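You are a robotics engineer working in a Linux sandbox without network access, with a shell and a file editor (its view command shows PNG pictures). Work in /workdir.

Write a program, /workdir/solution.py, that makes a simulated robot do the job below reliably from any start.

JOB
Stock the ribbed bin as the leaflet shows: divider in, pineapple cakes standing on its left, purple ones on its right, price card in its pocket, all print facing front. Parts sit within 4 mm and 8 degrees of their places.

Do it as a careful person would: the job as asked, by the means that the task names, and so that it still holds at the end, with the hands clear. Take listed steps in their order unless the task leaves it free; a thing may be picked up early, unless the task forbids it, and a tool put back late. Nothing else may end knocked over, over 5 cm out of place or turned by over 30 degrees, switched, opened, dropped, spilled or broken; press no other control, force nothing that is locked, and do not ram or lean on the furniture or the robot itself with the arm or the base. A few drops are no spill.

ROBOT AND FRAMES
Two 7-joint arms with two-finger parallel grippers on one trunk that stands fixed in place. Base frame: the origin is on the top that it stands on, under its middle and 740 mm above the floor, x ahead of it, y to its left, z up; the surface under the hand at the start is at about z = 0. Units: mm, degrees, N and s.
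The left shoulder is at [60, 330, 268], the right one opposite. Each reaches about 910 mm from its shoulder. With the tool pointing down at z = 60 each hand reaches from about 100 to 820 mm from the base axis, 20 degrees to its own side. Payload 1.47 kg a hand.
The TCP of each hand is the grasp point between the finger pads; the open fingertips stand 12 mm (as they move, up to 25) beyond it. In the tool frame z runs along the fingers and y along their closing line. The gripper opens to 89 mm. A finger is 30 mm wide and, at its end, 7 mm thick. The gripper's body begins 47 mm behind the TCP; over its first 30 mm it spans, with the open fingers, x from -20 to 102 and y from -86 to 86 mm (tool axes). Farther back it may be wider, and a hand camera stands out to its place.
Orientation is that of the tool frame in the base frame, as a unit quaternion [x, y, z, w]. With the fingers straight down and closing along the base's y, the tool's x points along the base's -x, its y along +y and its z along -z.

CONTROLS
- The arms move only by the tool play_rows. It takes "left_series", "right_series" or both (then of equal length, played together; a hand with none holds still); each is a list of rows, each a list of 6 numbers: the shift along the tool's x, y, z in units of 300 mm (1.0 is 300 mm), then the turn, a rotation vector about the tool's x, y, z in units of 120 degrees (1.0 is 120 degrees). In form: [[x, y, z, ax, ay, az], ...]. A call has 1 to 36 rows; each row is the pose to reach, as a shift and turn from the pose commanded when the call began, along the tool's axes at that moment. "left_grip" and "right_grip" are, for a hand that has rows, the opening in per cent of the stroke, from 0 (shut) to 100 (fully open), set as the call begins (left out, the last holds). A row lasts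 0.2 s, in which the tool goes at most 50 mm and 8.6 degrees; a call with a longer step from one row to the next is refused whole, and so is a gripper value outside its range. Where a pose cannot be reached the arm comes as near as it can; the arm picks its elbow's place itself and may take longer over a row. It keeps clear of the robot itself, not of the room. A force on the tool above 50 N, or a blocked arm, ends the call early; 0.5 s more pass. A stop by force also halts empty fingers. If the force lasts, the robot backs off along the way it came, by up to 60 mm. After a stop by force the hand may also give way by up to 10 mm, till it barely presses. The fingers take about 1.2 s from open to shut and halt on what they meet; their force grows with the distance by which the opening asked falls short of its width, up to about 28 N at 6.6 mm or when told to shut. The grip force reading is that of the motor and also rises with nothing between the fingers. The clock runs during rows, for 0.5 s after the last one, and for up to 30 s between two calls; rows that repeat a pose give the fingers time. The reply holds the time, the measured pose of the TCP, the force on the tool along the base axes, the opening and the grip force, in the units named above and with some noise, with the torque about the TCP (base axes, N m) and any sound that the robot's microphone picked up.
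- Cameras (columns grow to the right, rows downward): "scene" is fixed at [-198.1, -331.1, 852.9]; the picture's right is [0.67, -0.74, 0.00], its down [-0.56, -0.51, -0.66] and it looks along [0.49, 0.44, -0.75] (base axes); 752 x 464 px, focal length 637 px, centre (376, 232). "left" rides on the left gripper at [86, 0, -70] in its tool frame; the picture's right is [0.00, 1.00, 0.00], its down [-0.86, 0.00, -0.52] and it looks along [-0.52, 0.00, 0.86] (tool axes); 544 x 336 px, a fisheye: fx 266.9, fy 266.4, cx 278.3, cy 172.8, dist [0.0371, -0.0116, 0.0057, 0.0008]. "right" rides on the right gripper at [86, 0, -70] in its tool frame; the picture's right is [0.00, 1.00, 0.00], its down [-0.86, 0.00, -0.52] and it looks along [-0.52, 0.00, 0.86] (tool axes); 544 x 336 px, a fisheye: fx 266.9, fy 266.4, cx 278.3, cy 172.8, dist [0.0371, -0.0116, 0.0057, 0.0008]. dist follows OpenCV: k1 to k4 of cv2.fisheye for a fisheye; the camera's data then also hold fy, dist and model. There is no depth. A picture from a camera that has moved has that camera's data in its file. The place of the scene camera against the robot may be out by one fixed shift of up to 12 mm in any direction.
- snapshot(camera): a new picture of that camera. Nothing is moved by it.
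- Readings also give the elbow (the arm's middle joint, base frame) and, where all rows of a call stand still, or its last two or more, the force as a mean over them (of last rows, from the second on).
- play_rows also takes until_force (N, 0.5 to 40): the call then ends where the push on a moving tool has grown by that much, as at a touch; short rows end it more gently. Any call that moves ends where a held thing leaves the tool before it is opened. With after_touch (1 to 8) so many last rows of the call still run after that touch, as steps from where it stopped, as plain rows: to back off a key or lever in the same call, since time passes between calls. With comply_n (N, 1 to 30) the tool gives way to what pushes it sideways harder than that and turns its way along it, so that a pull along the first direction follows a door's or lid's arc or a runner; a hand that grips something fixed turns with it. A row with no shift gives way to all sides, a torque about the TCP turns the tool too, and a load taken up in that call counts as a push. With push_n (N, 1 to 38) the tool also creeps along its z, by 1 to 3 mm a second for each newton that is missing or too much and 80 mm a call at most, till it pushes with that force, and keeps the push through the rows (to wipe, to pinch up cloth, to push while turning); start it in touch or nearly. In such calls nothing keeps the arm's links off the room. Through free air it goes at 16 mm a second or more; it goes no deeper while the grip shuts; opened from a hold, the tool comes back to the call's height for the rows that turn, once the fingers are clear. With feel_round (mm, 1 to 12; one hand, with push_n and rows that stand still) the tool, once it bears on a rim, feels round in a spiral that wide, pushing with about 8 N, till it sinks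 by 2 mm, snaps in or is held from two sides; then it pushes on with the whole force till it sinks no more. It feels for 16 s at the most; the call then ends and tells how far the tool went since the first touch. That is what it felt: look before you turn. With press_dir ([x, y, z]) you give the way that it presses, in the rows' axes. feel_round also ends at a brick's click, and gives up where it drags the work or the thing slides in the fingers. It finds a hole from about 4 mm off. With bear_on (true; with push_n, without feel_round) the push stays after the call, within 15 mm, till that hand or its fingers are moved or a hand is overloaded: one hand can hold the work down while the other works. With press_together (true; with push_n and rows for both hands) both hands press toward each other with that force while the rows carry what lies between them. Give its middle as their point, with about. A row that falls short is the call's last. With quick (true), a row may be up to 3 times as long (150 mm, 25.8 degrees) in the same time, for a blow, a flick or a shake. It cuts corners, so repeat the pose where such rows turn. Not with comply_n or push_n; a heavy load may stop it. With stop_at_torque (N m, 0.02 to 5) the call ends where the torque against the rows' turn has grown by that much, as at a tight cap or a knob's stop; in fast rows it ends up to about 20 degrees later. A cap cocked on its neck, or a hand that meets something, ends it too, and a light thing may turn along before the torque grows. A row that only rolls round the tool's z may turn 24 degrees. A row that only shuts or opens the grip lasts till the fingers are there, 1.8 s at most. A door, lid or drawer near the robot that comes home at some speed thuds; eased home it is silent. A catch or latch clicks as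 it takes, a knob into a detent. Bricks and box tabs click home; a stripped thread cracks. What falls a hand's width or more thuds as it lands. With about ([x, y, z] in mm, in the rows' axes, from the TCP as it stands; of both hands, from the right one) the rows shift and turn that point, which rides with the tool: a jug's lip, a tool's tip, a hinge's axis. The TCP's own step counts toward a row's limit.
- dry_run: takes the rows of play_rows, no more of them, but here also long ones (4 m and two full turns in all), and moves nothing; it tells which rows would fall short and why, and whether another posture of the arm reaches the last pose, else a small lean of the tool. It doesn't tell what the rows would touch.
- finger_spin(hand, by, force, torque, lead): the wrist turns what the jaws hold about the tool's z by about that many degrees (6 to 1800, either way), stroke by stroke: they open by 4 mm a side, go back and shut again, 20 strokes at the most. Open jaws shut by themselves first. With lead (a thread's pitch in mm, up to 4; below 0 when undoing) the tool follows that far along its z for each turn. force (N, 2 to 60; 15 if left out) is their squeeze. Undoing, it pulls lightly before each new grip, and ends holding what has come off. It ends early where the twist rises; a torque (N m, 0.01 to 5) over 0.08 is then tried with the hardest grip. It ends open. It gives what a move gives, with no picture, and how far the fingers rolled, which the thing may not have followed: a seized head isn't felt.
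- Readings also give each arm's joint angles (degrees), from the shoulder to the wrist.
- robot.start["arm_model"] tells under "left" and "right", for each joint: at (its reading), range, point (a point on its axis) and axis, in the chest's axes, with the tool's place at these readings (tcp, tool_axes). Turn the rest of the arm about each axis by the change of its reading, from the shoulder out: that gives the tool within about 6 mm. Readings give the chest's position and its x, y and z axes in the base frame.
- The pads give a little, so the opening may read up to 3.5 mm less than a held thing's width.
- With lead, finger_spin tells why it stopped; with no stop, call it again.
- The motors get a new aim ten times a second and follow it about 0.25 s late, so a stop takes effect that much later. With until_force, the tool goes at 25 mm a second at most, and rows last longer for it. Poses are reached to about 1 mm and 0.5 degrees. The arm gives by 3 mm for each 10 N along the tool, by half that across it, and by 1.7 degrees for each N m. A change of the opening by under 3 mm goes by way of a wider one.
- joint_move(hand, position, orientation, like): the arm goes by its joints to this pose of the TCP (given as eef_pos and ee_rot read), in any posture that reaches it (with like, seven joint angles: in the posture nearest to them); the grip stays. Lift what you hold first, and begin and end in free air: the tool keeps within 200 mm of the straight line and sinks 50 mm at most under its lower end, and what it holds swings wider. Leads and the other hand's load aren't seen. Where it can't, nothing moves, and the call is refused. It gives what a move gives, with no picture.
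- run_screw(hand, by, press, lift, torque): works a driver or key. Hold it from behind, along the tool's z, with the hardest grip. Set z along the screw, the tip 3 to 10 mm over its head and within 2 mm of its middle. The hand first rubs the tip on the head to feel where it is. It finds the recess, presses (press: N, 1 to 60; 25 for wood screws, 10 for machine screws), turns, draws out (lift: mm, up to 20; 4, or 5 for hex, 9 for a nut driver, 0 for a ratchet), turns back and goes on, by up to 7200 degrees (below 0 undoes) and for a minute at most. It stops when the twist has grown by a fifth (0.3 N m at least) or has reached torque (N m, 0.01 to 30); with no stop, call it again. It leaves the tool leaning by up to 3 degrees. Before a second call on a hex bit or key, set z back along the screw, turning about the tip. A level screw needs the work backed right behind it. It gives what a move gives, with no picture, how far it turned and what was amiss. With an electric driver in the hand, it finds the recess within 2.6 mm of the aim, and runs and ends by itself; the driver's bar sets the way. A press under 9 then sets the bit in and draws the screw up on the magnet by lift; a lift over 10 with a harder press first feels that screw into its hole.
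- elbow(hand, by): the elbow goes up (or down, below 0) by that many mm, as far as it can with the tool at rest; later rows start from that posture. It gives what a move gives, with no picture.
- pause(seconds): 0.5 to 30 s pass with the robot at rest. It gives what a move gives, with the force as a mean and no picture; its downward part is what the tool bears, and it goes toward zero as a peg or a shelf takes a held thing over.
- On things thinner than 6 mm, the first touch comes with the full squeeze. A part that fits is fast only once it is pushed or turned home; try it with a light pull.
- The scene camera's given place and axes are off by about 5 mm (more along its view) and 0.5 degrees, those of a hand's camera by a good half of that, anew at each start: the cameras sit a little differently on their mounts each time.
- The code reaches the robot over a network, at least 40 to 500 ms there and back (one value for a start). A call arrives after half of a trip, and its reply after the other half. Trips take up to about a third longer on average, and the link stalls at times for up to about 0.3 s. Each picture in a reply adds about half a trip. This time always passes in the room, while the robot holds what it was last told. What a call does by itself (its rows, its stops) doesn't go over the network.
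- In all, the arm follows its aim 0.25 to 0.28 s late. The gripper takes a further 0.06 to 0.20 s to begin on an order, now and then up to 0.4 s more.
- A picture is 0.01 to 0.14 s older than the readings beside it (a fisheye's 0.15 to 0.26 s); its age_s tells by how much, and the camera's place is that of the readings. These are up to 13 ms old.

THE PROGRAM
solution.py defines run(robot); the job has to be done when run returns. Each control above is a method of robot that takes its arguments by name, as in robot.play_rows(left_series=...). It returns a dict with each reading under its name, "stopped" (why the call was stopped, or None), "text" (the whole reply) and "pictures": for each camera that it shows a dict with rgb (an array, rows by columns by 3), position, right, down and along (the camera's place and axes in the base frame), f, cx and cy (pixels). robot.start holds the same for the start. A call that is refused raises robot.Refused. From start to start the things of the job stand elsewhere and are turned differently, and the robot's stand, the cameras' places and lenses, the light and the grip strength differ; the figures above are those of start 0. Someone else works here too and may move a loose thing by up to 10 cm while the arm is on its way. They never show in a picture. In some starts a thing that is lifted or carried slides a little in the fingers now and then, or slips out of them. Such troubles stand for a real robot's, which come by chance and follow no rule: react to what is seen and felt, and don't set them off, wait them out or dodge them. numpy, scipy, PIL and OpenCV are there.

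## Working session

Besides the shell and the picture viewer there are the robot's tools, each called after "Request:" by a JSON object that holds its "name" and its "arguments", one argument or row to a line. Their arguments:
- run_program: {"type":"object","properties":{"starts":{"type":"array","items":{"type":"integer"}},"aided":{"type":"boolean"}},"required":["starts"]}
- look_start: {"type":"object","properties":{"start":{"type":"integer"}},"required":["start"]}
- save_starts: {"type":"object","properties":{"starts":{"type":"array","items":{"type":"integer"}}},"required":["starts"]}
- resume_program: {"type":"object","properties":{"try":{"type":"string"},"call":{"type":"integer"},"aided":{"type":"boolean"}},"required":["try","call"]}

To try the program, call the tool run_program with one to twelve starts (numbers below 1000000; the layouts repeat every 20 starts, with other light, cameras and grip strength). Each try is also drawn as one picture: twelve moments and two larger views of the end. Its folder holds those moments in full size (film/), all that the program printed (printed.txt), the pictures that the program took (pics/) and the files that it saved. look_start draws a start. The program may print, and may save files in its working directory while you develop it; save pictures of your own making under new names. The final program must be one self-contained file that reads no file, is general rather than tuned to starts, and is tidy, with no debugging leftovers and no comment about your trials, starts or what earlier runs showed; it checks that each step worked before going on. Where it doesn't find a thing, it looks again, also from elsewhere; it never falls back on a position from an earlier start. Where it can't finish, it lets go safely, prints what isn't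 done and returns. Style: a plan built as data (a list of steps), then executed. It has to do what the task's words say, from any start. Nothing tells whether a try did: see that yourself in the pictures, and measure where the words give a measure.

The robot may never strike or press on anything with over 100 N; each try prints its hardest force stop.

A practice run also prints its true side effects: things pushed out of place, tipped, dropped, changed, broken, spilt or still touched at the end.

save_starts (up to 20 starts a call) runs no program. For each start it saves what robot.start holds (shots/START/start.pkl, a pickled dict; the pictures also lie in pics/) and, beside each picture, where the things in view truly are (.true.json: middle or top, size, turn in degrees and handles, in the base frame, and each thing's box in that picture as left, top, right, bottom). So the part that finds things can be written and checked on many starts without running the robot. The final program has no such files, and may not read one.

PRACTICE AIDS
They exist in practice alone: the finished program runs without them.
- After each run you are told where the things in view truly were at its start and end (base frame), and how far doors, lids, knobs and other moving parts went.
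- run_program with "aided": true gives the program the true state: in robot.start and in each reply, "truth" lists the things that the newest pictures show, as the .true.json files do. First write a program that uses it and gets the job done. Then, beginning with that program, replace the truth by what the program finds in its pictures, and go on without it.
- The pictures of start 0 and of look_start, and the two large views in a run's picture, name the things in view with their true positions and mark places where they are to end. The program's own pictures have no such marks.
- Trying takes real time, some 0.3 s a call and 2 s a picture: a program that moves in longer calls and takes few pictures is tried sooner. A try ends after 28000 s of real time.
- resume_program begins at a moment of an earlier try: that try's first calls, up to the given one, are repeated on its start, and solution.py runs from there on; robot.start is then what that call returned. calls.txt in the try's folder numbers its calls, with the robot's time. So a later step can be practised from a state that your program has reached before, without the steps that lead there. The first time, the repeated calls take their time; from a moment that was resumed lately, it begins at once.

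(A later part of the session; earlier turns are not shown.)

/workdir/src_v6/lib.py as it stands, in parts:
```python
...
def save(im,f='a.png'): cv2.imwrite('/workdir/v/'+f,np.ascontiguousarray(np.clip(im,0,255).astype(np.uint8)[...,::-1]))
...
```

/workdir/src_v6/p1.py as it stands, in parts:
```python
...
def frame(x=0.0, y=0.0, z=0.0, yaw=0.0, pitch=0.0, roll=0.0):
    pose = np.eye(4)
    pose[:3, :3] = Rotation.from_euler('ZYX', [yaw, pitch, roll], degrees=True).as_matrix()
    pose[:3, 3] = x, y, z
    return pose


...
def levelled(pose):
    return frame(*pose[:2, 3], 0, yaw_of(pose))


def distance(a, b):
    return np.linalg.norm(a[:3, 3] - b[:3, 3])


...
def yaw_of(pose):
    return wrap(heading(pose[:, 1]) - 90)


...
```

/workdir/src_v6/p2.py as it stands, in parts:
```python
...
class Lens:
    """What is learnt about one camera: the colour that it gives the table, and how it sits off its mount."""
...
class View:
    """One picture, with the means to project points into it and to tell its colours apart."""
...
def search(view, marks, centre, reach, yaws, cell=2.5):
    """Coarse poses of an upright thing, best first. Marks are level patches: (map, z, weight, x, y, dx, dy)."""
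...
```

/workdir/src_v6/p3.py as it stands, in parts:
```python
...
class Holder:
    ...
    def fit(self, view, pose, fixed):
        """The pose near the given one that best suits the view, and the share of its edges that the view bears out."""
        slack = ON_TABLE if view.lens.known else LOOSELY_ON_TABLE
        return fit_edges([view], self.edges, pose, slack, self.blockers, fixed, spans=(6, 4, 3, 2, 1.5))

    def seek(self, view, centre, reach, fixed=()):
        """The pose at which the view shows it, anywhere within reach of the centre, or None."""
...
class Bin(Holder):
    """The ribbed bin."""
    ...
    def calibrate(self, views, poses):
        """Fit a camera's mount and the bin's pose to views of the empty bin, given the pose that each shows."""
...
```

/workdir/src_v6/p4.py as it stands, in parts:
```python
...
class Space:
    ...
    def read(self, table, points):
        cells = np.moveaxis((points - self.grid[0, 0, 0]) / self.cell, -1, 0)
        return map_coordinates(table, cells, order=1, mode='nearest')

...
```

Request:
{"name": "run_program", "arguments": {
  "starts": [810,811,812,813,814,815,816,817,818,819]
}}

```text
start 810: the program ran to its end; ended at 543 s after 310 calls; force stops 0; side effects: none; picture: runs/041_start810/film.png
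truly, at the start (base frame, mm): ribbed cake bin middle [262.0, 82.0, 53.0], turned -82.0 degrees; bin divider middle [273.0, 459.0, 52.0], turned -88.0 degrees; sleeved price card middle [285.0, -245.0, 37.0], turned -180.0 degrees; purple yam cake pack middle [189.0, 355.0, 45.0], turned -88.0 degrees; pineapple cake pack middle [233.0, 357.0, 45.0], turned -88.0 degrees; pineapple cake pack middle [277.0, 358.0, 45.0], turned 92.0 degrees; purple yam cake pack middle [321.0, 360.0, 45.0], turned -88.0 degrees; pineapple cake pack middle [365.0, 361.0, 45.0], turned -88.0 degrees; purple yam cake pack middle [197.0, -145.0, 45.0], turned 90.0 degrees; pineapple cake pack middle [241.0, -145.0, 45.0], turned -90.0 degrees; purple yam cake pack middle [285.0, -145.0, 45.0], turned -90.0 degrees; pineapple cake pack middle [329.0, -145.0, 45.0], turned -90.0 degrees; purple yam cake pack middle [373.0, -145.0, 45.0], turned -90.0 degrees; cake display leaflet middle [530.0, 79.0, 133.0], turned -91.0 degrees; brown cake tray middle [276.0, 393.0, 23.0], turned -88.0 degrees; blue cake tray middle [285.0, -180.0, 23.0], turned -90.0 degrees
truly, at the end (base frame, mm): ribbed cake bin middle [266.0, 83.0, 53.0], turned -82.0 degrees; bin divider middle [270.0, 83.0, 48.0], turned -82.0 degrees; sleeved price card middle [137.0, 65.0, 65.0], turned -82.0 degrees; purple yam cake pack middle [283.0, 30.0, 41.0], turned -82.0 degrees; pineapple cake pack middle [225.0, 132.0, 41.0], turned -82.0 degrees; pineapple cake pack middle [179.0, 125.0, 41.0], turned -82.0 degrees; purple yam cake pack middle [327.0, 37.0, 41.0], turned -82.0 degrees; pineapple cake pack middle [268.0, 138.0, 41.0], turned -82.0 degrees; purple yam cake pack middle [370.0, 42.0, 41.0], turned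 -82.0 degrees; pineapple cake pack middle [356.0, 149.0, 41.0], turned -82.0 degrees; purple yam cake pack middle [194.0, 19.0, 41.0], turned -82.0 degrees; pineapple cake pack middle [312.0, 143.0, 41.0], turned -82.0 degrees; purple yam cake pack middle [239.0, 26.0, 41.0], turned -82.0 degrees; brown cake tray middle [276.0, 393.0, 23.0], turned -88.0 degrees; blue cake tray middle [285.0, -179.0, 23.0], turned -90.0 degrees
Done: divider in its guides
Done: pineapple cake in slot 5 from the front
Done: pineapple cake in slot 4 from the front
Done: pineapple cake in slot 3 from the front
Done: pineapple cake in slot 2 from the front
Done: pineapple cake in slot 1 from the front
Done: purple cake in slot 5 from the front
Done: purple cake in slot 4 from the front
Done: purple cake in slot 3 from the front
Done: purple cake in slot 2 from the front
Done: purple cake in slot 1 from the front
Done: price card in its pocket

start 811: the program ran to its end; ended at 522 s after 329 calls; force stops 0; side effects: none; picture: runs/041_start811/film.png
truly, at the start (base frame, mm): ribbed cake bin middle [230.0, 38.0, 53.0], turned -76.0 degrees; bin divider middle [285.0, 376.0, 52.0], turned -90.0 degrees; sleeved price card middle [285.0, -295.0, 37.0], turned -180.0 degrees; purple yam cake pack middle [197.0, 275.0, 45.0], turned -90.0 degrees; pineapple cake pack middle [241.0, 275.0, 45.0], turned -90.0 degrees; pineapple cake pack middle [285.0, 275.0, 45.0], turned 90.0 degrees; purple yam cake pack middle [329.0, 275.0, 45.0], turned -90.0 degrees; pineapple cake pack middle [373.0, 275.0, 45.0], turned -90.0 degrees; purple yam cake pack middle [197.0, -195.0, 45.0], turned 90.0 degrees; pineapple cake pack middle [241.0, -195.0, 45.0], turned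 -90.0 degrees; purple yam cake pack middle [285.0, -195.0, 45.0], turned -90.0 degrees; pineapple cake pack middle [329.0, -195.0, 45.0], turned -90.0 degrees; purple yam cake pack middle [373.0, -195.0, 45.0], turned -90.0 degrees; cake display leaflet middle [526.0, 40.0, 133.0], turned -90.0 degrees; brown cake tray middle [285.0, 310.0, 23.0], turned -90.0 degrees; blue cake tray middle [285.0, -230.0, 23.0], turned -90.0 degrees
truly, at the end (base frame, mm): ribbed cake bin middle [238.0, 39.0, 53.0], turned -76.0 degrees; bin divider middle [243.0, 41.0, 48.0], turned -76.0 degrees; sleeved price card middle [111.0, 7.0, 65.0], turned -76.0 degrees; purple yam cake pack middle [346.0, 10.0, 41.0], turned -76.0 degrees; pineapple cake pack middle [319.0, 115.0, 41.0], turned -76.0 degrees; pineapple cake pack middle [277.0, 104.0, 41.0], turned -76.0 degrees; purple yam cake pack middle [260.0, -12.0, 41.0], turned -76.0 degrees; pineapple cake pack middle [233.0, 93.0, 41.0], turned -76.0 degrees; purple yam cake pack middle [304.0, -2.0, 41.0], turned -76.0 degrees; pineapple cake pack middle [192.0, 83.0, 41.0], turned -76.0 degrees; purple yam cake pack middle [218.0, -22.0, 41.0], turned -76.0 degrees; pineapple cake pack middle [150.0, 71.0, 41.0], turned -76.0 degrees; purple yam cake pack middle [173.0, -34.0, 41.0], turned -76.0 degrees; blue cake tray middle [285.0, -229.0, 23.0], turned -90.0 degrees; brown cake tray middle [285.0, 310.0, 23.0], turned -90.0 degrees
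Done: divider in its guides
Done: pineapple cake in slot 5 from the front
Done: pineapple cake in slot 4 from the front
Done: pineapple cake in slot 3 from the front
Done: pineapple cake in slot 2 from the front
Done: pineapple cake in slot 1 from the front
Done: purple cake in slot 5 from the front
Done: purple cake in slot 4 from the front
Done: purple cake in slot 3 from the front
Done: purple cake in slot 2 from the front
Done: purple cake in slot 1 from the front
Done: price card in its pocket

start 812: the program ran to its end; ended at 550 s after 351 calls; force stops 0; side effects: none; picture: runs/041_start812/film.png
truly, at the start (base frame, mm): ribbed cake bin middle [314.0, 105.0, 53.0], turned -87.0 degrees; bin divider middle [335.0, 426.0, 52.0], turned -90.0 degrees; sleeved price card middle [335.0, -245.0, 37.0], turned -180.0 degrees; purple yam cake pack middle [247.0, 325.0, 45.0], turned -90.0 degrees; pineapple cake pack middle [291.0, 325.0, 45.0], turned -90.0 degrees; pineapple cake pack middle [335.0, 325.0, 45.0], turned 90.0 degrees; purple yam cake pack middle [379.0, 325.0, 45.0], turned -90.0 degrees; pineapple cake pack middle [423.0, 325.0, 45.0], turned -90.0 degrees; purple yam cake pack middle [247.0, -145.0, 45.0], turned 90.0 degrees; pineapple cake pack middle [291.0, -145.0, 45.0], turned -90.0 degrees; purple yam cake pack middle [335.0, -145.0, 45.0], turned -90.0 degrees; pineapple cake pack middle [379.0, -145.0, 45.0], turned -90.0 degrees; purple yam cake pack middle [423.0, -145.0, 45.0], turned -90.0 degrees; cake display leaflet middle [576.0, 90.0, 133.0], turned -90.0 degrees; blue cake tray middle [335.0, -180.0, 23.0], turned -90.0 degrees
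truly, at the end (base frame, mm): ribbed cake bin middle [321.0, 105.0, 53.0], turned -87.0 degrees; bin divider middle [325.0, 105.0, 48.0], turned -87.0 degrees; sleeved price card middle [191.0, 99.0, 65.0], turned -87.0 degrees; purple yam cake pack middle [290.0, 49.0, 41.0], turned -87.0 degrees; pineapple cake pack middle [329.0, 160.0, 41.0], turned -87.0 degrees; pineapple cake pack middle [285.0, 157.0, 41.0], turned -87.0 degrees; purple yam cake pack middle [245.0, 47.0, 41.0], turned -87.0 degrees; pineapple cake pack middle [239.0, 155.0, 41.0], turned -87.0 degrees; purple yam cake pack middle [422.0, 56.0, 41.0], turned -87.0 degrees; pineapple cake pack middle [416.0, 163.0, 41.0], turned -87.0 degrees; purple yam cake pack middle [378.0, 53.0, 41.0], turned -87.0 degrees; pineapple cake pack middle [373.0, 160.0, 41.0], turned -87.0 degrees; purple yam cake pack middle [334.0, 51.0, 41.0], turned -87.0 degrees; brown cake tray middle [335.0, 360.0, 23.0], turned -90.0 degrees; blue cake tray middle [335.0, -180.0, 23.0], turned -90.0 degrees
Done: divider in its guides
Done: pineapple cake in slot 5 from the front
Done: pineapple cake in slot 4 from the front
Done: pineapple cake in slot 3 from the front
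Done: pineapple cake in slot 2 from the front
The pineapple slipped out of the fingers.
Done: pineapple cake in slot 1 from the front
Done: purple cake in slot 5 from the front
Done: purple cake in slot 4 from the front
The purple slipped out of the fingers.
Done: purple cake in slot 3 from the front
Done: purple cake in slot 2 from the front
Done: purple cake in slot 1 from the front
Done: price card in its pocket

start 813: the program ran to its end; ended at 479 s after 292 calls; force stops 0; side effects: none; picture: runs/041_start813/film.png
truly, at the start (base frame, mm): ribbed cake bin middle [359.0, -42.0, 53.0], turned -86.0 degrees; bin divider middle [382.0, 318.0, 52.0], turned -92.0 degrees; sleeved price card middle [385.0, -345.0, 37.0], turned -180.0 degrees; purple yam cake pack middle [290.0, 220.0, 45.0], turned -92.0 degrees; pineapple cake pack middle [334.0, 218.0, 45.0], turned -92.0 degrees; pineapple cake pack middle [378.0, 217.0, 45.0], turned 88.0 degrees; purple yam cake pack middle [422.0, 215.0, 45.0], turned -92.0 degrees; pineapple cake pack middle [466.0, 213.0, 45.0], turned -92.0 degrees; purple yam cake pack middle [297.0, -245.0, 45.0], turned 90.0 degrees; pineapple cake pack middle [341.0, -245.0, 45.0], turned -90.0 degrees; purple yam cake pack middle [385.0, -245.0, 45.0], turned -90.0 degrees; pineapple cake pack middle [429.0, -245.0, 45.0], turned -90.0 degrees; purple yam cake pack middle [473.0, -245.0, 45.0], turned -90.0 degrees; blue cake tray middle [385.0, -280.0, 23.0], turned -90.0 degrees; cake display leaflet middle [626.0, -10.0, 133.0], turned -90.0 degrees; brown cake tray middle [380.0, 252.0, 23.0], turned -92.0 degrees
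truly, at the end (base frame, mm): ribbed cake bin middle [363.0, -42.0, 53.0], turned -86.0 degrees; bin divider middle [368.0, -41.0, 48.0], turned -86.0 degrees; sleeved price card middle [233.0, -52.0, 65.0], turned -86.0 degrees; purple yam cake pack middle [465.0, -89.0, 41.0], turned -86.0 degrees; pineapple cake pack middle [412.0, 16.0, 41.0], turned -86.0 degrees; pineapple cake pack middle [369.0, 13.0, 41.0], turned -86.0 degrees; purple yam cake pack middle [421.0, -92.0, 41.0], turned -86.0 degrees; pineapple cake pack middle [456.0, 20.0, 41.0], turned -86.0 degrees; purple yam cake pack middle [287.0, -103.0, 41.0], turned -86.0 degrees; pineapple cake pack middle [325.0, 9.0, 41.0], turned -86.0 degrees; purple yam cake pack middle [333.0, -97.0, 41.0], turned -86.0 degrees; pineapple cake pack middle [280.0, 6.0, 41.0], turned -85.0 degrees; purple yam cake pack middle [377.0, -94.0, 41.0], turned -86.0 degrees; blue cake tray middle [385.0, -280.0, 23.0], turned -90.0 degrees; brown cake tray middle [380.0, 252.0, 23.0], turned -92.0 degrees
Done: divider in its guides
Done: pineapple cake in slot 5 from the front
Done: pineapple cake in slot 4 from the front
Done: pineapple cake in slot 3 from the front
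Done: pineapple cake in slot 2 from the front
Done: pineapple cake in slot 1 from the front
Done: purple cake in slot 5 from the front
Done: purple cake in slot 4 from the front
Done: purple cake in slot 3 from the front
Done: purple cake in slot 2 from the front
Done: purple cake in slot 1 from the front
Done: price card in its pocket

start 814: the program ran to its end; ended at 540 s after 295 calls; force stops 0; side effects: none; picture: runs/041_start814/film.png
truly, at the start (base frame, mm): ribbed cake bin middle [258.0, 164.0, 53.0], turned -95.0 degrees; bin divider middle [285.0, 476.0, 52.0], turned -90.0 degrees; sleeved price card middle [285.0, -195.0, 37.0], turned -180.0 degrees; purple yam cake pack middle [197.0, 375.0, 45.0], turned -90.0 degrees; pineapple cake pack middle [241.0, 375.0, 45.0], turned -90.0 degrees; pineapple cake pack middle [285.0, 375.0, 45.0], turned 90.0 degrees; purple yam cake pack middle [329.0, 375.0, 45.0], turned -90.0 degrees; pineapple cake pack middle [373.0, 375.0, 45.0], turned -90.0 degrees; purple yam cake pack middle [197.0, -95.0, 45.0], turned 90.0 degrees; pineapple cake pack middle [241.0, -95.0, 45.0], turned -90.0 degrees; purple yam cake pack middle [285.0, -95.0, 45.0], turned -90.0 degrees; pineapple cake pack middle [329.0, -95.0, 45.0], turned -90.0 degrees; purple yam cake pack middle [373.0, -95.0, 45.0], turned -90.0 degrees; cake display leaflet middle [530.0, 118.0, 133.0], turned -89.0 degrees; brown cake tray middle [285.0, 410.0, 23.0], turned -90.0 degrees; blue cake tray middle [285.0, -130.0, 23.0], turned -90.0 degrees
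truly, at the end (base frame, mm): ribbed cake bin middle [264.0, 164.0, 53.0], turned -95.0 degrees; bin divider middle [269.0, 164.0, 48.0], turned -95.0 degrees; sleeved price card middle [133.0, 175.0, 65.0], turned -94.0 degrees; purple yam cake pack middle [226.0, 113.0, 41.0], turned -95.0 degrees; pineapple cake pack middle [278.0, 218.0, 41.0], turned -95.0 degrees; pineapple cake pack middle [234.0, 221.0, 41.0], turned -95.0 degrees; purple yam cake pack middle [181.0, 116.0, 41.0], turned -95.0 degrees; pineapple cake pack middle [188.0, 225.0, 41.0], turned -95.0 degrees; purple yam cake pack middle [357.0, 103.0, 41.0], turned -95.0 degrees; pineapple cake pack middle [321.0, 214.0, 41.0], turned -95.0 degrees; purple yam cake pack middle [270.0, 111.0, 41.0], turned -95.0 degrees; pineapple cake pack middle [366.0, 211.0, 41.0], turned -94.0 degrees; purple yam cake pack middle [313.0, 106.0, 41.0], turned -95.0 degrees; brown cake tray middle [285.0, 410.0, 23.0], turned -90.0 degrees; blue cake tray middle [285.0, -128.0, 23.0], turned -90.0 degrees
Done: divider in its guides
Done: pineapple cake in slot 5 from the front
Done: pineapple cake in slot 4 from the front
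Done: pineapple cake in slot 3 from the front
Done: pineapple cake in slot 2 from the front
Done: pineapple cake in slot 1 from the front
Done: purple cake in slot 5 from the front
Done: purple cake in slot 4 from the front
Done: purple cake in slot 3 from the front
Done: purple cake in slot 2 from the front
Done: purple cake in slot 1 from the front
Done: price card in its pocket

start 815: the program ran to its end; ended at 742 s after 390 calls; force stops 0; side effects: none; picture: runs/041_start815/film.png
truly, at the start (base frame, mm): ribbed cake bin middle [279.0, 190.0, 53.0], turned -102.0 degrees; bin divider middle [335.0, 526.0, 52.0], turned -90.0 degrees; sleeved price card middle [335.0, -145.0, 37.0], turned -180.0 degrees; purple yam cake pack middle [247.0, 425.0, 45.0], turned -90.0 degrees; pineapple cake pack middle [291.0, 425.0, 45.0], turned -90.0 degrees; pineapple cake pack middle [335.0, 425.0, 45.0], turned 90.0 degrees; purple yam cake pack middle [379.0, 425.0, 45.0], turned -90.0 degrees; pineapple cake pack middle [423.0, 425.0, 45.0], turned -90.0 degrees; purple yam cake pack middle [247.0, -45.0, 45.0], turned 90.0 degrees; pineapple cake pack middle [291.0, -45.0, 45.0], turned -90.0 degrees; purple yam cake pack middle [335.0, -45.0, 45.0], turned -90.0 degrees; pineapple cake pack middle [379.0, -45.0, 45.0], turned -90.0 degrees; purple yam cake pack middle [423.0, -45.0, 45.0], turned -90.0 degrees; brown cake tray middle [335.0, 460.0, 23.0], turned -90.0 degrees; blue cake tray middle [335.0, -80.0, 23.0], turned -90.0 degrees; cake display leaflet middle [576.0, 190.0, 133.0], turned -90.0 degrees
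truly, at the end (base frame, mm): ribbed cake bin middle [284.0, 189.0, 53.0], turned -102.0 degrees; bin divider middle [288.0, 188.0, 48.0], turned -102.0 degrees; sleeved price card middle [157.0, 217.0, 65.0], turned -102.0 degrees; purple yam cake pack middle [194.0, 153.0, 41.0], turned -102.0 degrees; pineapple cake pack middle [306.0, 241.0, 41.0], turned -102.0 degrees; pineapple cake pack middle [262.0, 250.0, 41.0], turned -102.0 degrees; purple yam cake pack middle [240.0, 143.0, 41.0], turned -102.0 degrees; pineapple cake pack middle [218.0, 259.0, 41.0], turned -102.0 degrees; purple yam cake pack middle [368.0, 116.0, 41.0], turned -102.0 degrees; pineapple cake pack middle [391.0, 222.0, 41.0], turned -102.0 degrees; purple yam cake pack middle [326.0, 125.0, 41.0], turned -102.0 degrees; pineapple cake pack middle [348.0, 231.0, 41.0], turned -102.0 degrees; purple yam cake pack middle [282.0, 133.0, 41.0], turned -102.0 degrees; brown cake tray middle [335.0, 460.0, 23.0], turned -90.0 degrees
Done: divider in its guides
Done: pineapple cake in slot 5 from the front
Done: pineapple cake in slot 4 from the front
Done: pineapple cake in slot 3 from the front
The pineapple slipped out of the fingers.
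Done: pineapple cake in slot 2 from the front
The pineapple slipped out of the fingers.
The pineapple slipped out of the fingers.
Done: pineapple cake in slot 1 from the front
Done: purple cake in slot 5 from the front
Done: purple cake in slot 4 from the front
Done: purple cake in slot 3 from the front
Done: purple cake in slot 2 from the front
Done: purple cake in slot 1 from the front
Done: price card in its pocket

start 816: the program ran to its end; ended at 101 s after 67 calls; force stops 0; side effects: none; picture: runs/041_start816/film.png
truly, at the start (base frame, mm): ribbed cake bin middle [359.0, 145.0, 53.0], turned -95.0 degrees; bin divider middle [384.0, 486.0, 52.0], turned -92.0 degrees; sleeved price card middle [385.0, -195.0, 37.0], turned -180.0 degrees; purple yam cake pack middle [292.0, 389.0, 45.0], turned -92.0 degrees; pineapple cake pack middle [336.0, 387.0, 45.0], turned -92.0 degrees; pineapple cake pack middle [380.0, 385.0, 45.0], turned 88.0 degrees; purple yam cake pack middle [424.0, 384.0, 45.0], turned -92.0 degrees; pineapple cake pack middle [468.0, 382.0, 45.0], turned -92.0 degrees; purple yam cake pack middle [297.0, -95.0, 45.0], turned 90.0 degrees; pineapple cake pack middle [341.0, -95.0, 45.0], turned -90.0 degrees; purple yam cake pack middle [385.0, -95.0, 45.0], turned -90.0 degrees; pineapple cake pack middle [429.0, -95.0, 45.0], turned -90.0 degrees; purple yam cake pack middle [473.0, -95.0, 45.0], turned -90.0 degrees; brown cake tray middle [381.0, 420.0, 23.0], turned -92.0 degrees; cake display leaflet middle [626.0, 140.0, 133.0], turned -90.0 degrees; blue cake tray middle [385.0, -130.0, 23.0], turned -90.0 degrees
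truly, at the end (base frame, mm): ribbed cake bin middle [359.0, 145.0, 53.0], turned -95.0 degrees; bin divider middle [384.0, 486.0, 52.0], turned -92.0 degrees; sleeved price card middle [385.0, -195.0, 37.0], turned -180.0 degrees; purple yam cake pack middle [292.0, 389.0, 45.0], turned -92.0 degrees; pineapple cake pack middle [336.0, 387.0, 45.0], turned -92.0 degrees; pineapple cake pack middle [380.0, 385.0, 45.0], turned 88.0 degrees; purple yam cake pack middle [424.0, 384.0, 45.0], turned -92.0 degrees; pineapple cake pack middle [468.0, 382.0, 45.0], turned -92.0 degrees; purple yam cake pack middle [297.0, -95.0, 45.0], turned 90.0 degrees; pineapple cake pack middle [341.0, -95.0, 45.0], turned -90.0 degrees; purple yam cake pack middle [385.0, -95.0, 45.0], turned -90.0 degrees; pineapple cake pack middle [429.0, -95.0, 45.0], turned -90.0 degrees; purple yam cake pack middle [473.0, -95.0, 45.0], turned -90.0 degrees; brown cake tray middle [381.0, 420.0, 23.0], turned -92.0 degrees; blue cake tray middle [385.0, -130.0, 23.0], turned -90.0 degrees
Stopped: the bin cannot be made out. Not done: divider in its guides; pineapple cake in slot 5 from the front; pineapple cake in slot 4 from the front; pineapple cake in slot 3 from the front; pineapple cake in slot 2 from the front; pineapple cake in slot 1 from the front; purple cake in slot 5 from the front; purple cake in slot 4 from the front; purple cake in slot 3 from the front; purple cake in slot 2 from the front; purple cake in slot 1 from the front; price card in its pocket

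start 817: the program ran to its end; ended at 447 s after 293 calls; force stops 0; side effects: none; picture: runs/041_start817/film.png
truly, at the start (base frame, mm): ribbed cake bin middle [363.0, 202.0, 53.0], turned -99.0 degrees; bin divider middle [385.0, 526.0, 52.0], turned -90.0 degrees; sleeved price card middle [385.0, -145.0, 37.0], turned -180.0 degrees; purple yam cake pack middle [297.0, 425.0, 45.0], turned -90.0 degrees; pineapple cake pack middle [341.0, 425.0, 45.0], turned -90.0 degrees; pineapple cake pack middle [385.0, 425.0, 45.0], turned 90.0 degrees; purple yam cake pack middle [429.0, 425.0, 45.0], turned -90.0 degrees; pineapple cake pack middle [473.0, 425.0, 45.0], turned -90.0 degrees; purple yam cake pack middle [297.0, -45.0, 45.0], turned 90.0 degrees; pineapple cake pack middle [341.0, -45.0, 45.0], turned -90.0 degrees; purple yam cake pack middle [385.0, -45.0, 45.0], turned -90.0 degrees; pineapple cake pack middle [429.0, -45.0, 45.0], turned -90.0 degrees; purple yam cake pack middle [473.0, -45.0, 45.0], turned -90.0 degrees; brown cake tray middle [385.0, 460.0, 23.0], turned -90.0 degrees; blue cake tray middle [385.0, -80.0, 23.0], turned -90.0 degrees; cake display leaflet middle [632.0, 169.0, 133.0], turned -91.0 degrees
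truly, at the end (base frame, mm): ribbed cake bin middle [370.0, 201.0, 53.0], turned -99.0 degrees; bin divider middle [374.0, 200.0, 48.0], turned -99.0 degrees; sleeved price card middle [240.0, 221.0, 65.0], turned -99.0 degrees; purple yam cake pack middle [327.0, 152.0, 41.0], turned -99.0 degrees; pineapple cake pack middle [388.0, 253.0, 41.0], turned -99.0 degrees; pineapple cake pack middle [299.0, 267.0, 41.0], turned -99.0 degrees; purple yam cake pack middle [282.0, 160.0, 41.0], turned -100.0 degrees; pineapple cake pack middle [344.0, 259.0, 41.0], turned -99.0 degrees; purple yam cake pack middle [414.0, 138.0, 41.0], turned -99.0 degrees; pineapple cake pack middle [473.0, 238.0, 41.0], turned -100.0 degrees; purple yam cake pack middle [370.0, 146.0, 41.0], turned -99.0 degrees; pineapple cake pack middle [431.0, 246.0, 41.0], turned -99.0 degrees; purple yam cake pack middle [457.0, 132.0, 41.0], turned -99.0 degrees; brown cake tray middle [385.0, 460.0, 23.0], turned -90.0 degrees
Done: divider in its guides
Done: pineapple cake in slot 5 from the front
Done: pineapple cake in slot 4 from the front
Done: pineapple cake in slot 3 from the front
Done: pineapple cake in slot 2 from the front
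Done: pineapple cake in slot 1 from the front
Done: purple cake in slot 5 from the front
Done: purple cake in slot 4 from the front
Done: purple cake in slot 3 from the front
Done: purple cake in slot 2 from the front
Done: purple cake in slot 1 from the front
Done: price card in its pocket

start 818: the program ran to its end; ended at 567 s after 323 calls; force stops 0; side effects: none; picture: runs/041_start818/film.png
truly, at the start (base frame, mm): ribbed cake bin middle [338.0, 152.0, 53.0], turned 108.0 degrees; bin divider middle [382.0, 487.0, 52.0], turned -92.0 degrees; sleeved price card middle [385.0, -195.0, 37.0], turned -180.0 degrees; purple yam cake pack middle [291.0, 389.0, 45.0], turned -92.0 degrees; pineapple cake pack middle [335.0, 387.0, 45.0], turned -92.0 degrees; pineapple cake pack middle [379.0, 386.0, 45.0], turned 88.0 degrees; purple yam cake pack middle [423.0, 384.0, 45.0], turned -92.0 degrees; pineapple cake pack middle [467.0, 383.0, 45.0], turned -92.0 degrees; purple yam cake pack middle [297.0, -95.0, 45.0], turned 90.0 degrees; pineapple cake pack middle [341.0, -95.0, 45.0], turned -90.0 degrees; purple yam cake pack middle [385.0, -95.0, 45.0], turned -90.0 degrees; pineapple cake pack middle [429.0, -95.0, 45.0], turned -90.0 degrees; purple yam cake pack middle [473.0, -95.0, 45.0], turned -90.0 degrees; blue cake tray middle [385.0, -130.0, 23.0], turned -90.0 degrees; brown cake tray middle [380.0, 421.0, 23.0], turned -92.0 degrees; cake display leaflet middle [626.0, 140.0, 133.0], turned -90.0 degrees
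truly, at the end (base frame, mm): ribbed cake bin middle [333.0, 150.0, 53.0], turned 108.0 degrees; bin divider middle [328.0, 149.0, 48.0], turned -72.0 degrees; sleeved price card middle [457.0, 192.0, 65.0], turned 108.0 degrees; purple yam cake pack middle [223.0, 172.0, 41.0], turned 108.0 degrees; pineapple cake pack middle [340.0, 97.0, 41.0], turned 108.0 degrees; pineapple cake pack middle [298.0, 82.0, 41.0], turned 108.0 degrees; purple yam cake pack middle [306.0, 199.0, 41.0], turned 108.0 degrees; pineapple cake pack middle [382.0, 110.0, 41.0], turned 108.0 degrees; purple yam cake pack middle [265.0, 185.0, 41.0], turned 108.0 degrees; pineapple cake pack middle [426.0, 124.0, 41.0], turned 108.0 degrees; purple yam cake pack middle [392.0, 227.0, 41.0], turned 108.0 degrees; pineapple cake pack middle [256.0, 69.0, 41.0], turned 108.0 degrees; purple yam cake pack middle [348.0, 212.0, 41.0], turned 108.0 degrees; brown cake tray middle [380.0, 421.0, 23.0], turned -92.0 degrees; blue cake tray middle [385.0, -129.0, 23.0], turned -90.0 degrees
Done: divider in its guides
Done: pineapple cake in slot 5 from the front
Done: pineapple cake in slot 4 from the front
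Done: pineapple cake in slot 3 from the front
The pineapple slipped out of the fingers.
Done: pineapple cake in slot 2 from the front
Done: pineapple cake in slot 1 from the front
Done: purple cake in slot 5 from the front
Done: purple cake in slot 4 from the front
Done: purple cake in slot 3 from the front
Done: purple cake in slot 2 from the front
Done: purple cake in slot 1 from the front
Done: price card in its pocket

start 819: the program ran to its end; ended at 518 s after 287 calls; force stops 0; side effects: none; picture: runs/041_start819/film.png
truly, at the start (base frame, mm): ribbed cake bin middle [300.0, 2.0, 53.0], turned -75.0 degrees; bin divider middle [332.0, 357.0, 52.0], turned -90.0 degrees; sleeved price card middle [335.0, -345.0, 37.0], turned -180.0 degrees; purple yam cake pack middle [244.0, 256.0, 45.0], turned -90.0 degrees; pineapple cake pack middle [288.0, 256.0, 45.0], turned -90.0 degrees; pineapple cake pack middle [332.0, 256.0, 45.0], turned 90.0 degrees; purple yam cake pack middle [376.0, 255.0, 45.0], turned -90.0 degrees; pineapple cake pack middle [420.0, 255.0, 45.0], turned -90.0 degrees; purple yam cake pack middle [247.0, -245.0, 45.0], turned 90.0 degrees; pineapple cake pack middle [291.0, -245.0, 45.0], turned -90.0 degrees; purple yam cake pack middle [335.0, -245.0, 45.0], turned -90.0 degrees; pineapple cake pack middle [379.0, -245.0, 45.0], turned -90.0 degrees; purple yam cake pack middle [423.0, -245.0, 45.0], turned -90.0 degrees; cake display leaflet middle [576.0, -10.0, 133.0], turned -90.0 degrees; blue cake tray middle [335.0, -280.0, 23.0], turned -90.0 degrees; brown cake tray middle [332.0, 291.0, 23.0], turned -90.0 degrees
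truly, at the end (base frame, mm): ribbed cake bin middle [305.0, 3.0, 53.0], turned -76.0 degrees; bin divider middle [309.0, 4.0, 48.0], turned -76.0 degrees; sleeved price card middle [179.0, -31.0, 65.0], turned -75.0 degrees; purple yam cake pack middle [371.0, -37.0, 41.0], turned -76.0 degrees; pineapple cake pack middle [387.0, 79.0, 41.0], turned -76.0 degrees; pineapple cake pack middle [344.0, 69.0, 41.0], turned -76.0 degrees; purple yam cake pack middle [414.0, -25.0, 41.0], turned -75.0 degrees; pineapple cake pack middle [302.0, 57.0, 41.0], turned -76.0 degrees; purple yam cake pack middle [241.0, -70.0, 41.0], turned -75.0 degrees; pineapple cake pack middle [259.0, 45.0, 41.0], turned -76.0 degrees; purple yam cake pack middle [286.0, -58.0, 41.0], turned -76.0 degrees; pineapple cake pack middle [216.0, 36.0, 41.0], turned -75.0 degrees; purple yam cake pack middle [329.0, -48.0, 41.0], turned -76.0 degrees; blue cake tray middle [335.0, -280.0, 23.0], turned -90.0 degrees; brown cake tray middle [332.0, 291.0, 23.0], turned -90.0 degrees
Done: divider in its guides
Done: pineapple cake in slot 5 from the front
Done: pineapple cake in slot 4 from the front
Done: pineapple cake in slot 3 from the front
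Done: pineapple cake in slot 2 from the front
Done: pineapple cake in slot 1 from the front
Done: purple cake in slot 5 from the front
Done: purple cake in slot 4 from the front
Done: purple cake in slot 3 from the front
Done: purple cake in slot 2 from the front
Done: purple cake in slot 1 from the front
Done: price card in its pocket
```

```bash
cd /workdir/runs/041_start816 && ls pics | head -60 | tr '\n' ' '; echo; cat calls.txt | cut -c1-150 | head -80
```

```text
000_left.json 000_left.png 000_right.json 000_right.png 000_scene.json 000_scene.png 014_right.json 014_right.png 017_right.json 017_right.png 021_right.json 021_right.png 025_right.json 025_right.png 029_right.json 029_right.png 033_right.json 033_right.png 036_right.json 036_right.png 043_left.json 043_left.png 046_left.json 046_left.png 050_left.json 050_left.png 054_left.json 054_left.png 058_left.json 058_left.png 061_left.json 061_left.png 065_left.json 065_left.png 069_left.json 069_left.png 073_left.json 073_left.png 077_left.json 077_left.png 080_left.json 080_left.png 
1 1.8 s play_rows
2 5.2 s joint_move
3 6.8 s play_rows
4 9.4 s joint_move
5 11.3 s joint_move
6 12.2 s joint_move
7 13.6 s play_rows
8 14.4 s joint_move
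9 16.3 s joint_move
10 17.3 s play_rows
11 17.4 s snapshot
12 19.4 s joint_move
13 20.5 s play_rows
14 20.6 s snapshot
15 22.5 s joint_move
16 23.5 s play_rows
17 23.7 s snapshot
18 26.7 s joint_move
19 27.7 s play_rows
20 27.8 s snapshot
21 32.4 s joint_move
22 33.4 s play_rows
23 33.5 s snapshot
24 37.6 s joint_move
25 38.6 s play_rows
26 38.7 s snapshot
27 40.8 s joint_move
28 41.8 s play_rows
29 41.9 s snapshot
30 44.8 s play_rows
31 47.5 s joint_move
32 49.1 s joint_move
33 50.1 s play_rows
34 50.2 s snapshot
35 51.9 s joint_move
36 53.0 s play_rows
37 53.1 s snapshot
38 56.5 s joint_move
39 57.5 s play_rows
40 57.6 s snapshot
41 62.4 s joint_move
42 63.4 s play_rows
43 63.5 s snapshot
44 67.3 s joint_move
45 68.4 s play_rows
46 68.5 s snapshot
47 71.4 s joint_move
48 72.4 s play_rows
49 72.5 s snapshot
50 74.2 s joint_move
51 75.3 s play_rows
52 75.4 s snapshot
53 78.8 s joint_move
54 79.8 s play_rows
55 79.9 s snapshot
56 84.7 s joint_move
57 85.8 s play_rows
58 85.9 s snapshot
59 89.8 s joint_move
60 90.8 s play_rows
61 91.0 s snapshot
62 93.8 s joint_move
63 94.9 s play_rows
64 95.2 s snapshot
65 97.7 s play_rows
66 99.2 s play_rows
67 101.3 s joint_move
```

View /workdir/runs/041_start816/film.png

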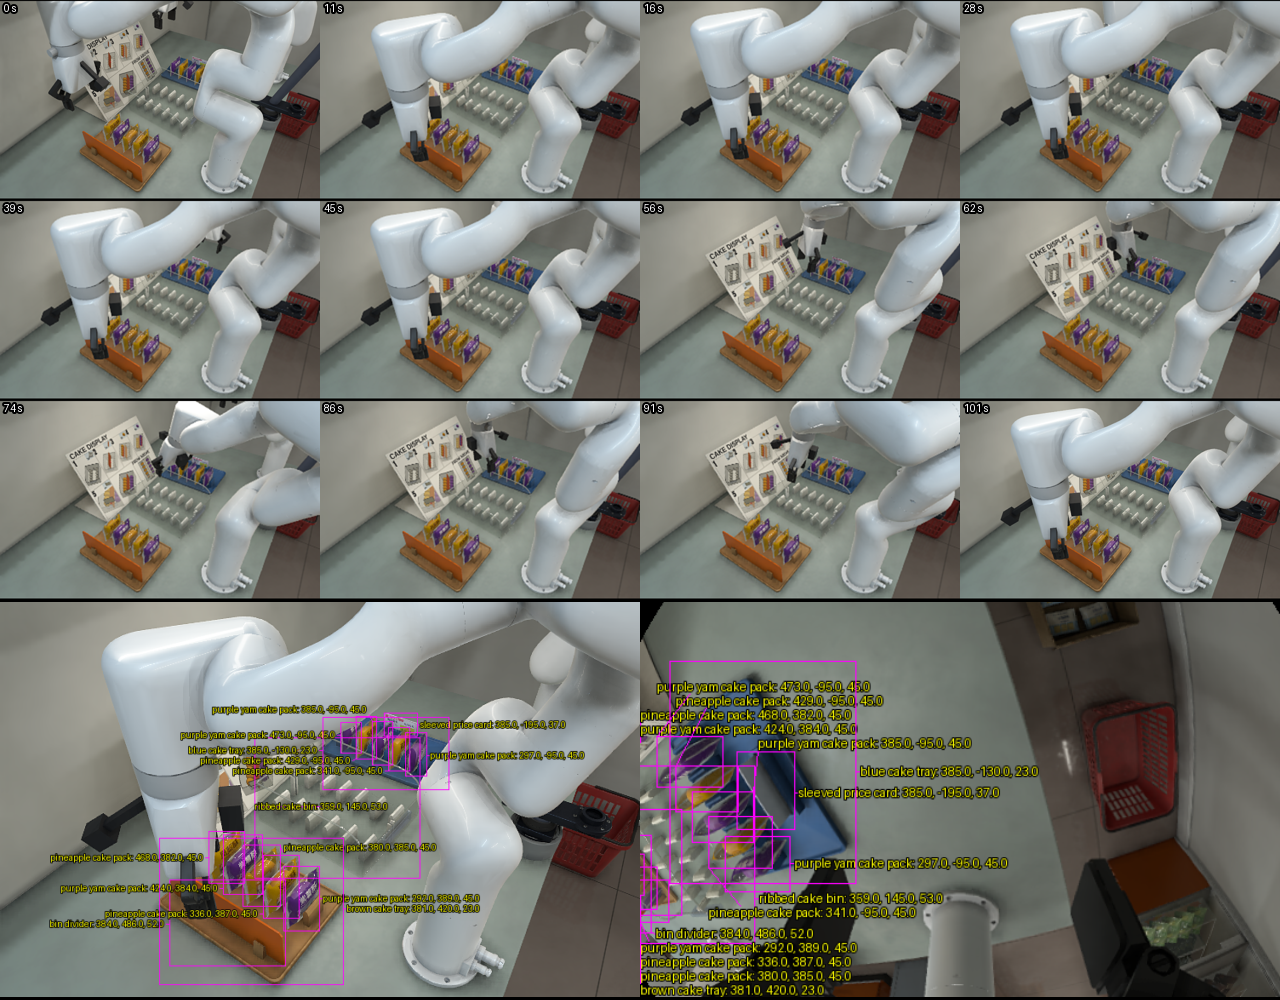

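```bash
cd /workdir/src && cat > t50.py <<'E'
exec(open('/workdir/src/lib2.py').read())
import json
from PIL import Image
def load(d):
    out=[]
    for f in sorted(glob.glob(d+'/pics/*.png')):
        if '/000_' in f: continue
        j=json.load(open(f[:-3]+'json')); j['rgb']=np.array(Image.open(f).convert('RGB')); out.append((f.split('/')[-1],j))
    return out
E
python - <<'E'
exec(open('/workdir/src/t50.py').read())
P=load('/workdir/runs/041_start816')
print({k:v for k,v in P[-1][1].items() if k!='rgb'})
L=[p['rgb'] for n,p in P if 'left' in n][:6]+[p['rgb'] for n,p in P if 'right' in n][2:5]
Image.fromarray(np.vstack([np.hstack(L[i:i+3]) for i in (0,3,6)])).save('/tmp/a.png')
E
```

```text
{'position': [345.2, 59.8, 288.4], 'right': [-0.9484, -0.3172, -0.0033], 'down': [-0.297, 0.8841, 0.3605], 'along': [-0.1115, 0.3429, -0.9327], 'f': 266.9, 'cx': 278.3, 'cy': 172.8, 'fy': 266.4, 'dist': [0.0371, -0.0116, 0.0057, 0.0008], 'model': 'fisheye', 'age_s': 0.219}
```

View /tmp/a.png

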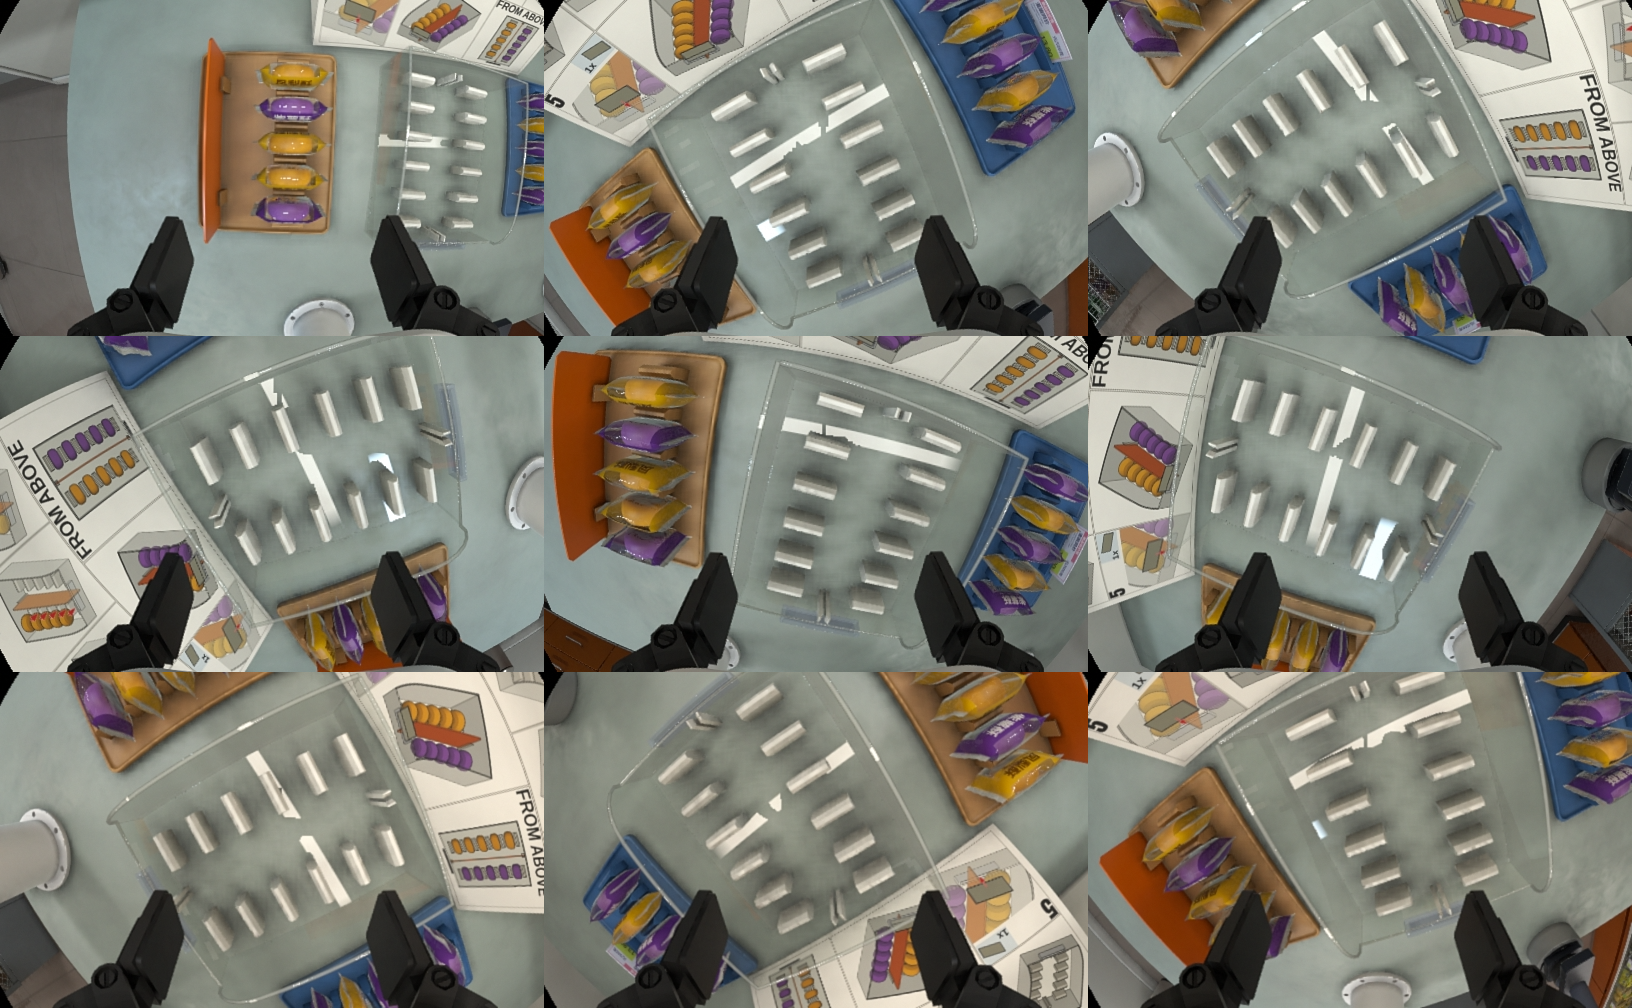

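```bash
cd /workdir/src && cat > t51.py <<'E'
exec(open('/workdir/src/t50.py').read())
P=load('/workdir/runs/041_start816')
for cam,sl in (('right',slice(2,5)),('left',slice(1,None))):
    lens=Lens(); V=[(n,View(p,lens)) for n,p in P if cam in n][sl]
    b=Bin([]); b.pose=frame(359+8.5,145-.7,0,-5); seen=[]
    for n,view in V:
        spot=b.pose[:3,3]
        yaws=np.arange(-90,90,3)+yaw_of(b.pose)
        c=search(view,b.marks,spot,130,yaws)[:3]
        print(n,[(round(s,2),*np.round([*p[:2,3],yaw_of(p)]).tolist(),round(b.fit(view,p,())[1],2)) for s,p in c])
        pose=b.seek(view,spot,130)
        if pose is None: continue
        b.pose=levelled(pose); seen=[e for e in seen if distance(e[1],pose)<15]+[(view,pose)]
        if len(seen)>=3: print('   cal',len(seen),b.calibrate(*zip(*seen)),np.round(lens.mount,1),b.pose[:2,3],yaw_of(b.pose))
E
python t51.py
```

```text
021_right.png [(np.float32(0.43), 365.0, 147.0, -5.0, np.float64(0.8)), (np.float32(0.33), 365.0, 149.0, -2.0, np.float64(0.8)), (np.float32(0.33), 365.0, 147.0, -8.0, np.float64(0.8))]
025_right.png [(np.float32(0.41), 364.0, 144.0, -5.0, np.float64(0.79)), (np.float32(0.32), 364.0, 144.0, -8.0, np.float64(0.79)), (np.float32(0.32), 364.0, 144.0, -2.0, np.float64(0.79))]
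029_right.png [(np.float32(0.47), 368.0, 147.0, -5.0, np.float64(0.84)), (np.float32(0.37), 368.0, 147.0, -8.0, np.float64(0.84)), (np.float32(0.37), 368.0, 150.0, -2.0, np.float64(0.84))]
   cal 3 0.8085501858736059 [ 1.5  0.1 -0.5  0.1  0.2 -0.1] [366.84308145 145.06161516] -4.692933274640836
046_left.png [(np.float32(0.35), 410.0, 139.0, -5.0, np.float64(0.72)), (np.float32(0.31), 410.0, 139.0, -2.0, np.float64(0.72)), (np.float32(0.24), 408.0, 139.0, -8.0, np.float64(0.72))]
050_left.png [(np.float32(0.38), 369.0, 142.0, -4.0, np.float64(0.78)), (np.float32(0.31), 369.0, 145.0, -1.0, np.float64(0.78)), (np.float32(0.28), 369.0, 145.0, -7.0, np.float64(0.78))]
054_left.png [(np.float32(0.35), 409.0, 143.0, -5.0, np.float64(0.74)), (np.float32(0.28), 407.0, 140.0, -2.0, np.float64(0.74)), (np.float32(0.27), 367.0, 148.0, -8.0, np.float64(0.87))]
058_left.png [(np.float32(0.38), 367.0, 144.0, -5.0, np.float64(0.86)), (np.float32(0.29), 370.0, 146.0, -2.0, np.float64(0.86)), (np.float32(0.28), 370.0, 146.0, -8.0, np.float64(0.86))]
061_left.png [(np.float32(0.33), 363.0, 146.0, -4.0, np.float64(0.86)), (np.float32(0.28), 406.0, 141.0, -1.0, np.float64(0.77)), (np.float32(0.23), 363.0, 146.0, -7.0, np.float64(0.86))]
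065_left.png [(np.float32(0.35), 409.0, 141.0, -5.0, np.float64(0.71)), (np.float32(0.3), 409.0, 141.0, -2.0, np.float64(0.71)), (np.float32(0.25), 367.0, 143.0, -8.0, np.float64(0.82))]
069_left.png [(np.float32(0.35), 369.0, 143.0, -4.0, np.float64(0.81)), (np.float32(0.28), 369.0, 143.0, -7.0, np.float64(0.81)), (np.float32(0.26), 371.0, 145.0, -1.0, np.float64(0.81))]
073_left.png [(np.float32(0.35), 409.0, 142.0, -5.0, np.float64(0.75)), (np.float32(0.27), 407.0, 140.0, -2.0, np.float64(0.76)), (np.float32(0.27), 367.0, 147.0, -8.0, np.float64(0.88))]
077_left.png [(np.float32(0.37), 367.0, 143.0, -5.0, np.float64(0.88)), (np.float32(0.29), 370.0, 148.0, -2.0, np.float64(0.88)), (np.float32(0.28), 370.0, 146.0, -8.0, np.float64(0.88))]
080_left.png [(np.float32(0.34), 363.0, 146.0, -4.0, np.float64(0.86)), (np.float32(0.27), 406.0, 141.0, -1.0, np.float64(0.78)), (np.float32(0.25), 363.0, 146.0, -7.0, np.float64(0.86))]
```

```bash
cd /workdir/src && ls ../runs | sed 's/_.*//' | uniq -c | tr '\n' ' '; ls ../runs/*/log.pkl | wc -l; du -sh ../runs; cat mkset.py; sed -n 20,40p lib2.py; ls ../runs/041_start816; ls ../shots | wc -l
```

```text
      1 002       1 003       1 004       1 005       1 006       1 007       1 008       3 009       1 010       2 011       1 012       4 013       1 014       1 015       2 016       4 017      10 018       1 019       1 020       4 021       4 022      10 023       6 024       5 025       5 026       6 027       1 028       1 029       1 030       6 031      10 032       1 033       1 034      10 035       5 036      12 040      10 041 119
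5.8G	../runs
exec(open('/workdir/src/lib3.py').read())
S=[]; 
for f in sorted(glob.glob('/workdir/src/cases/*.pkl')+glob.glob('/workdir/runs/*/cases.pkl')):
    run=re.search(r'\d\d\d_start\d+',f)[0]; seen=[]
    for i,c in enumerate(pickle.load(open(f,'rb'))):
        job,res,V=restore(c); t=truth_of(c,job)
        if not t or np.linalg.norm(np.array(t['centre'][:2])-c['args'][0][:2])>70: continue
        tb=[x for x in c['truth'] if 'ribbed' in x['name']]
        if tb and np.linalg.norm((job.bin.pose@frame(-8.5))[:2,3]-tb[0]['centre'][:2])>5: continue
        key=np.r_[t['centre'],t['tilt'],t['yaw']]
        if any(np.linalg.norm(key-k)<15 for k in seen): continue
        seen.append(key); c['t']=t; c['id']=f'{run}:{i}'; c['truth']=None; S.append(c)
pickle.dump(S,open('/workdir/src/set.pkl','wb')); print(len(S))
def sheet(V,cols=3,sc=1):
    ims=[]
    for v in V:
        im=cv2.resize(v.picture['rgb'],(int(544*sc),int(336*sc))); cv2.putText(im,'%d %s'%(v.k,v.tag),(3,12),0,.45,(255,0,0)); ims.append(im)
    save(grid(ims,cols))
def tilt(P): return np.degrees(np.arccos(np.clip(P[2,2],-1,1)))
def outline(v,P,sc=1,im=None,col=(255,0,0)):
    y=np.linspace(-48,48,25); z=np.linspace(-37,37,20)
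    im=dots(v,carry(P,[(0,a,-37) for a in y]+[(0,s*48,b) for b in z for s in(1,-1)]),sc,col,im)
    return dots(v,carry(P,[(0,a,37) for a in y]),sc,(0,255,0),im)
def rectify(v,P,side):
    y,z=np.meshgrid(np.arange(-55,55,.5),np.arange(45,-45,-.5)); px=v.project(carry(P,np.dstack([side*bulge(y,z),y,z]))).astype(np.float32)
    return cv2.remap(v.picture['rgb'],px,None,cv2.INTER_LINEAR), cv2.remap(v.maps['evidence'],px,None,cv2.INTER_LINEAR)
calls.txt
film
film.png
pics
printed.txt
solution.py
80
```

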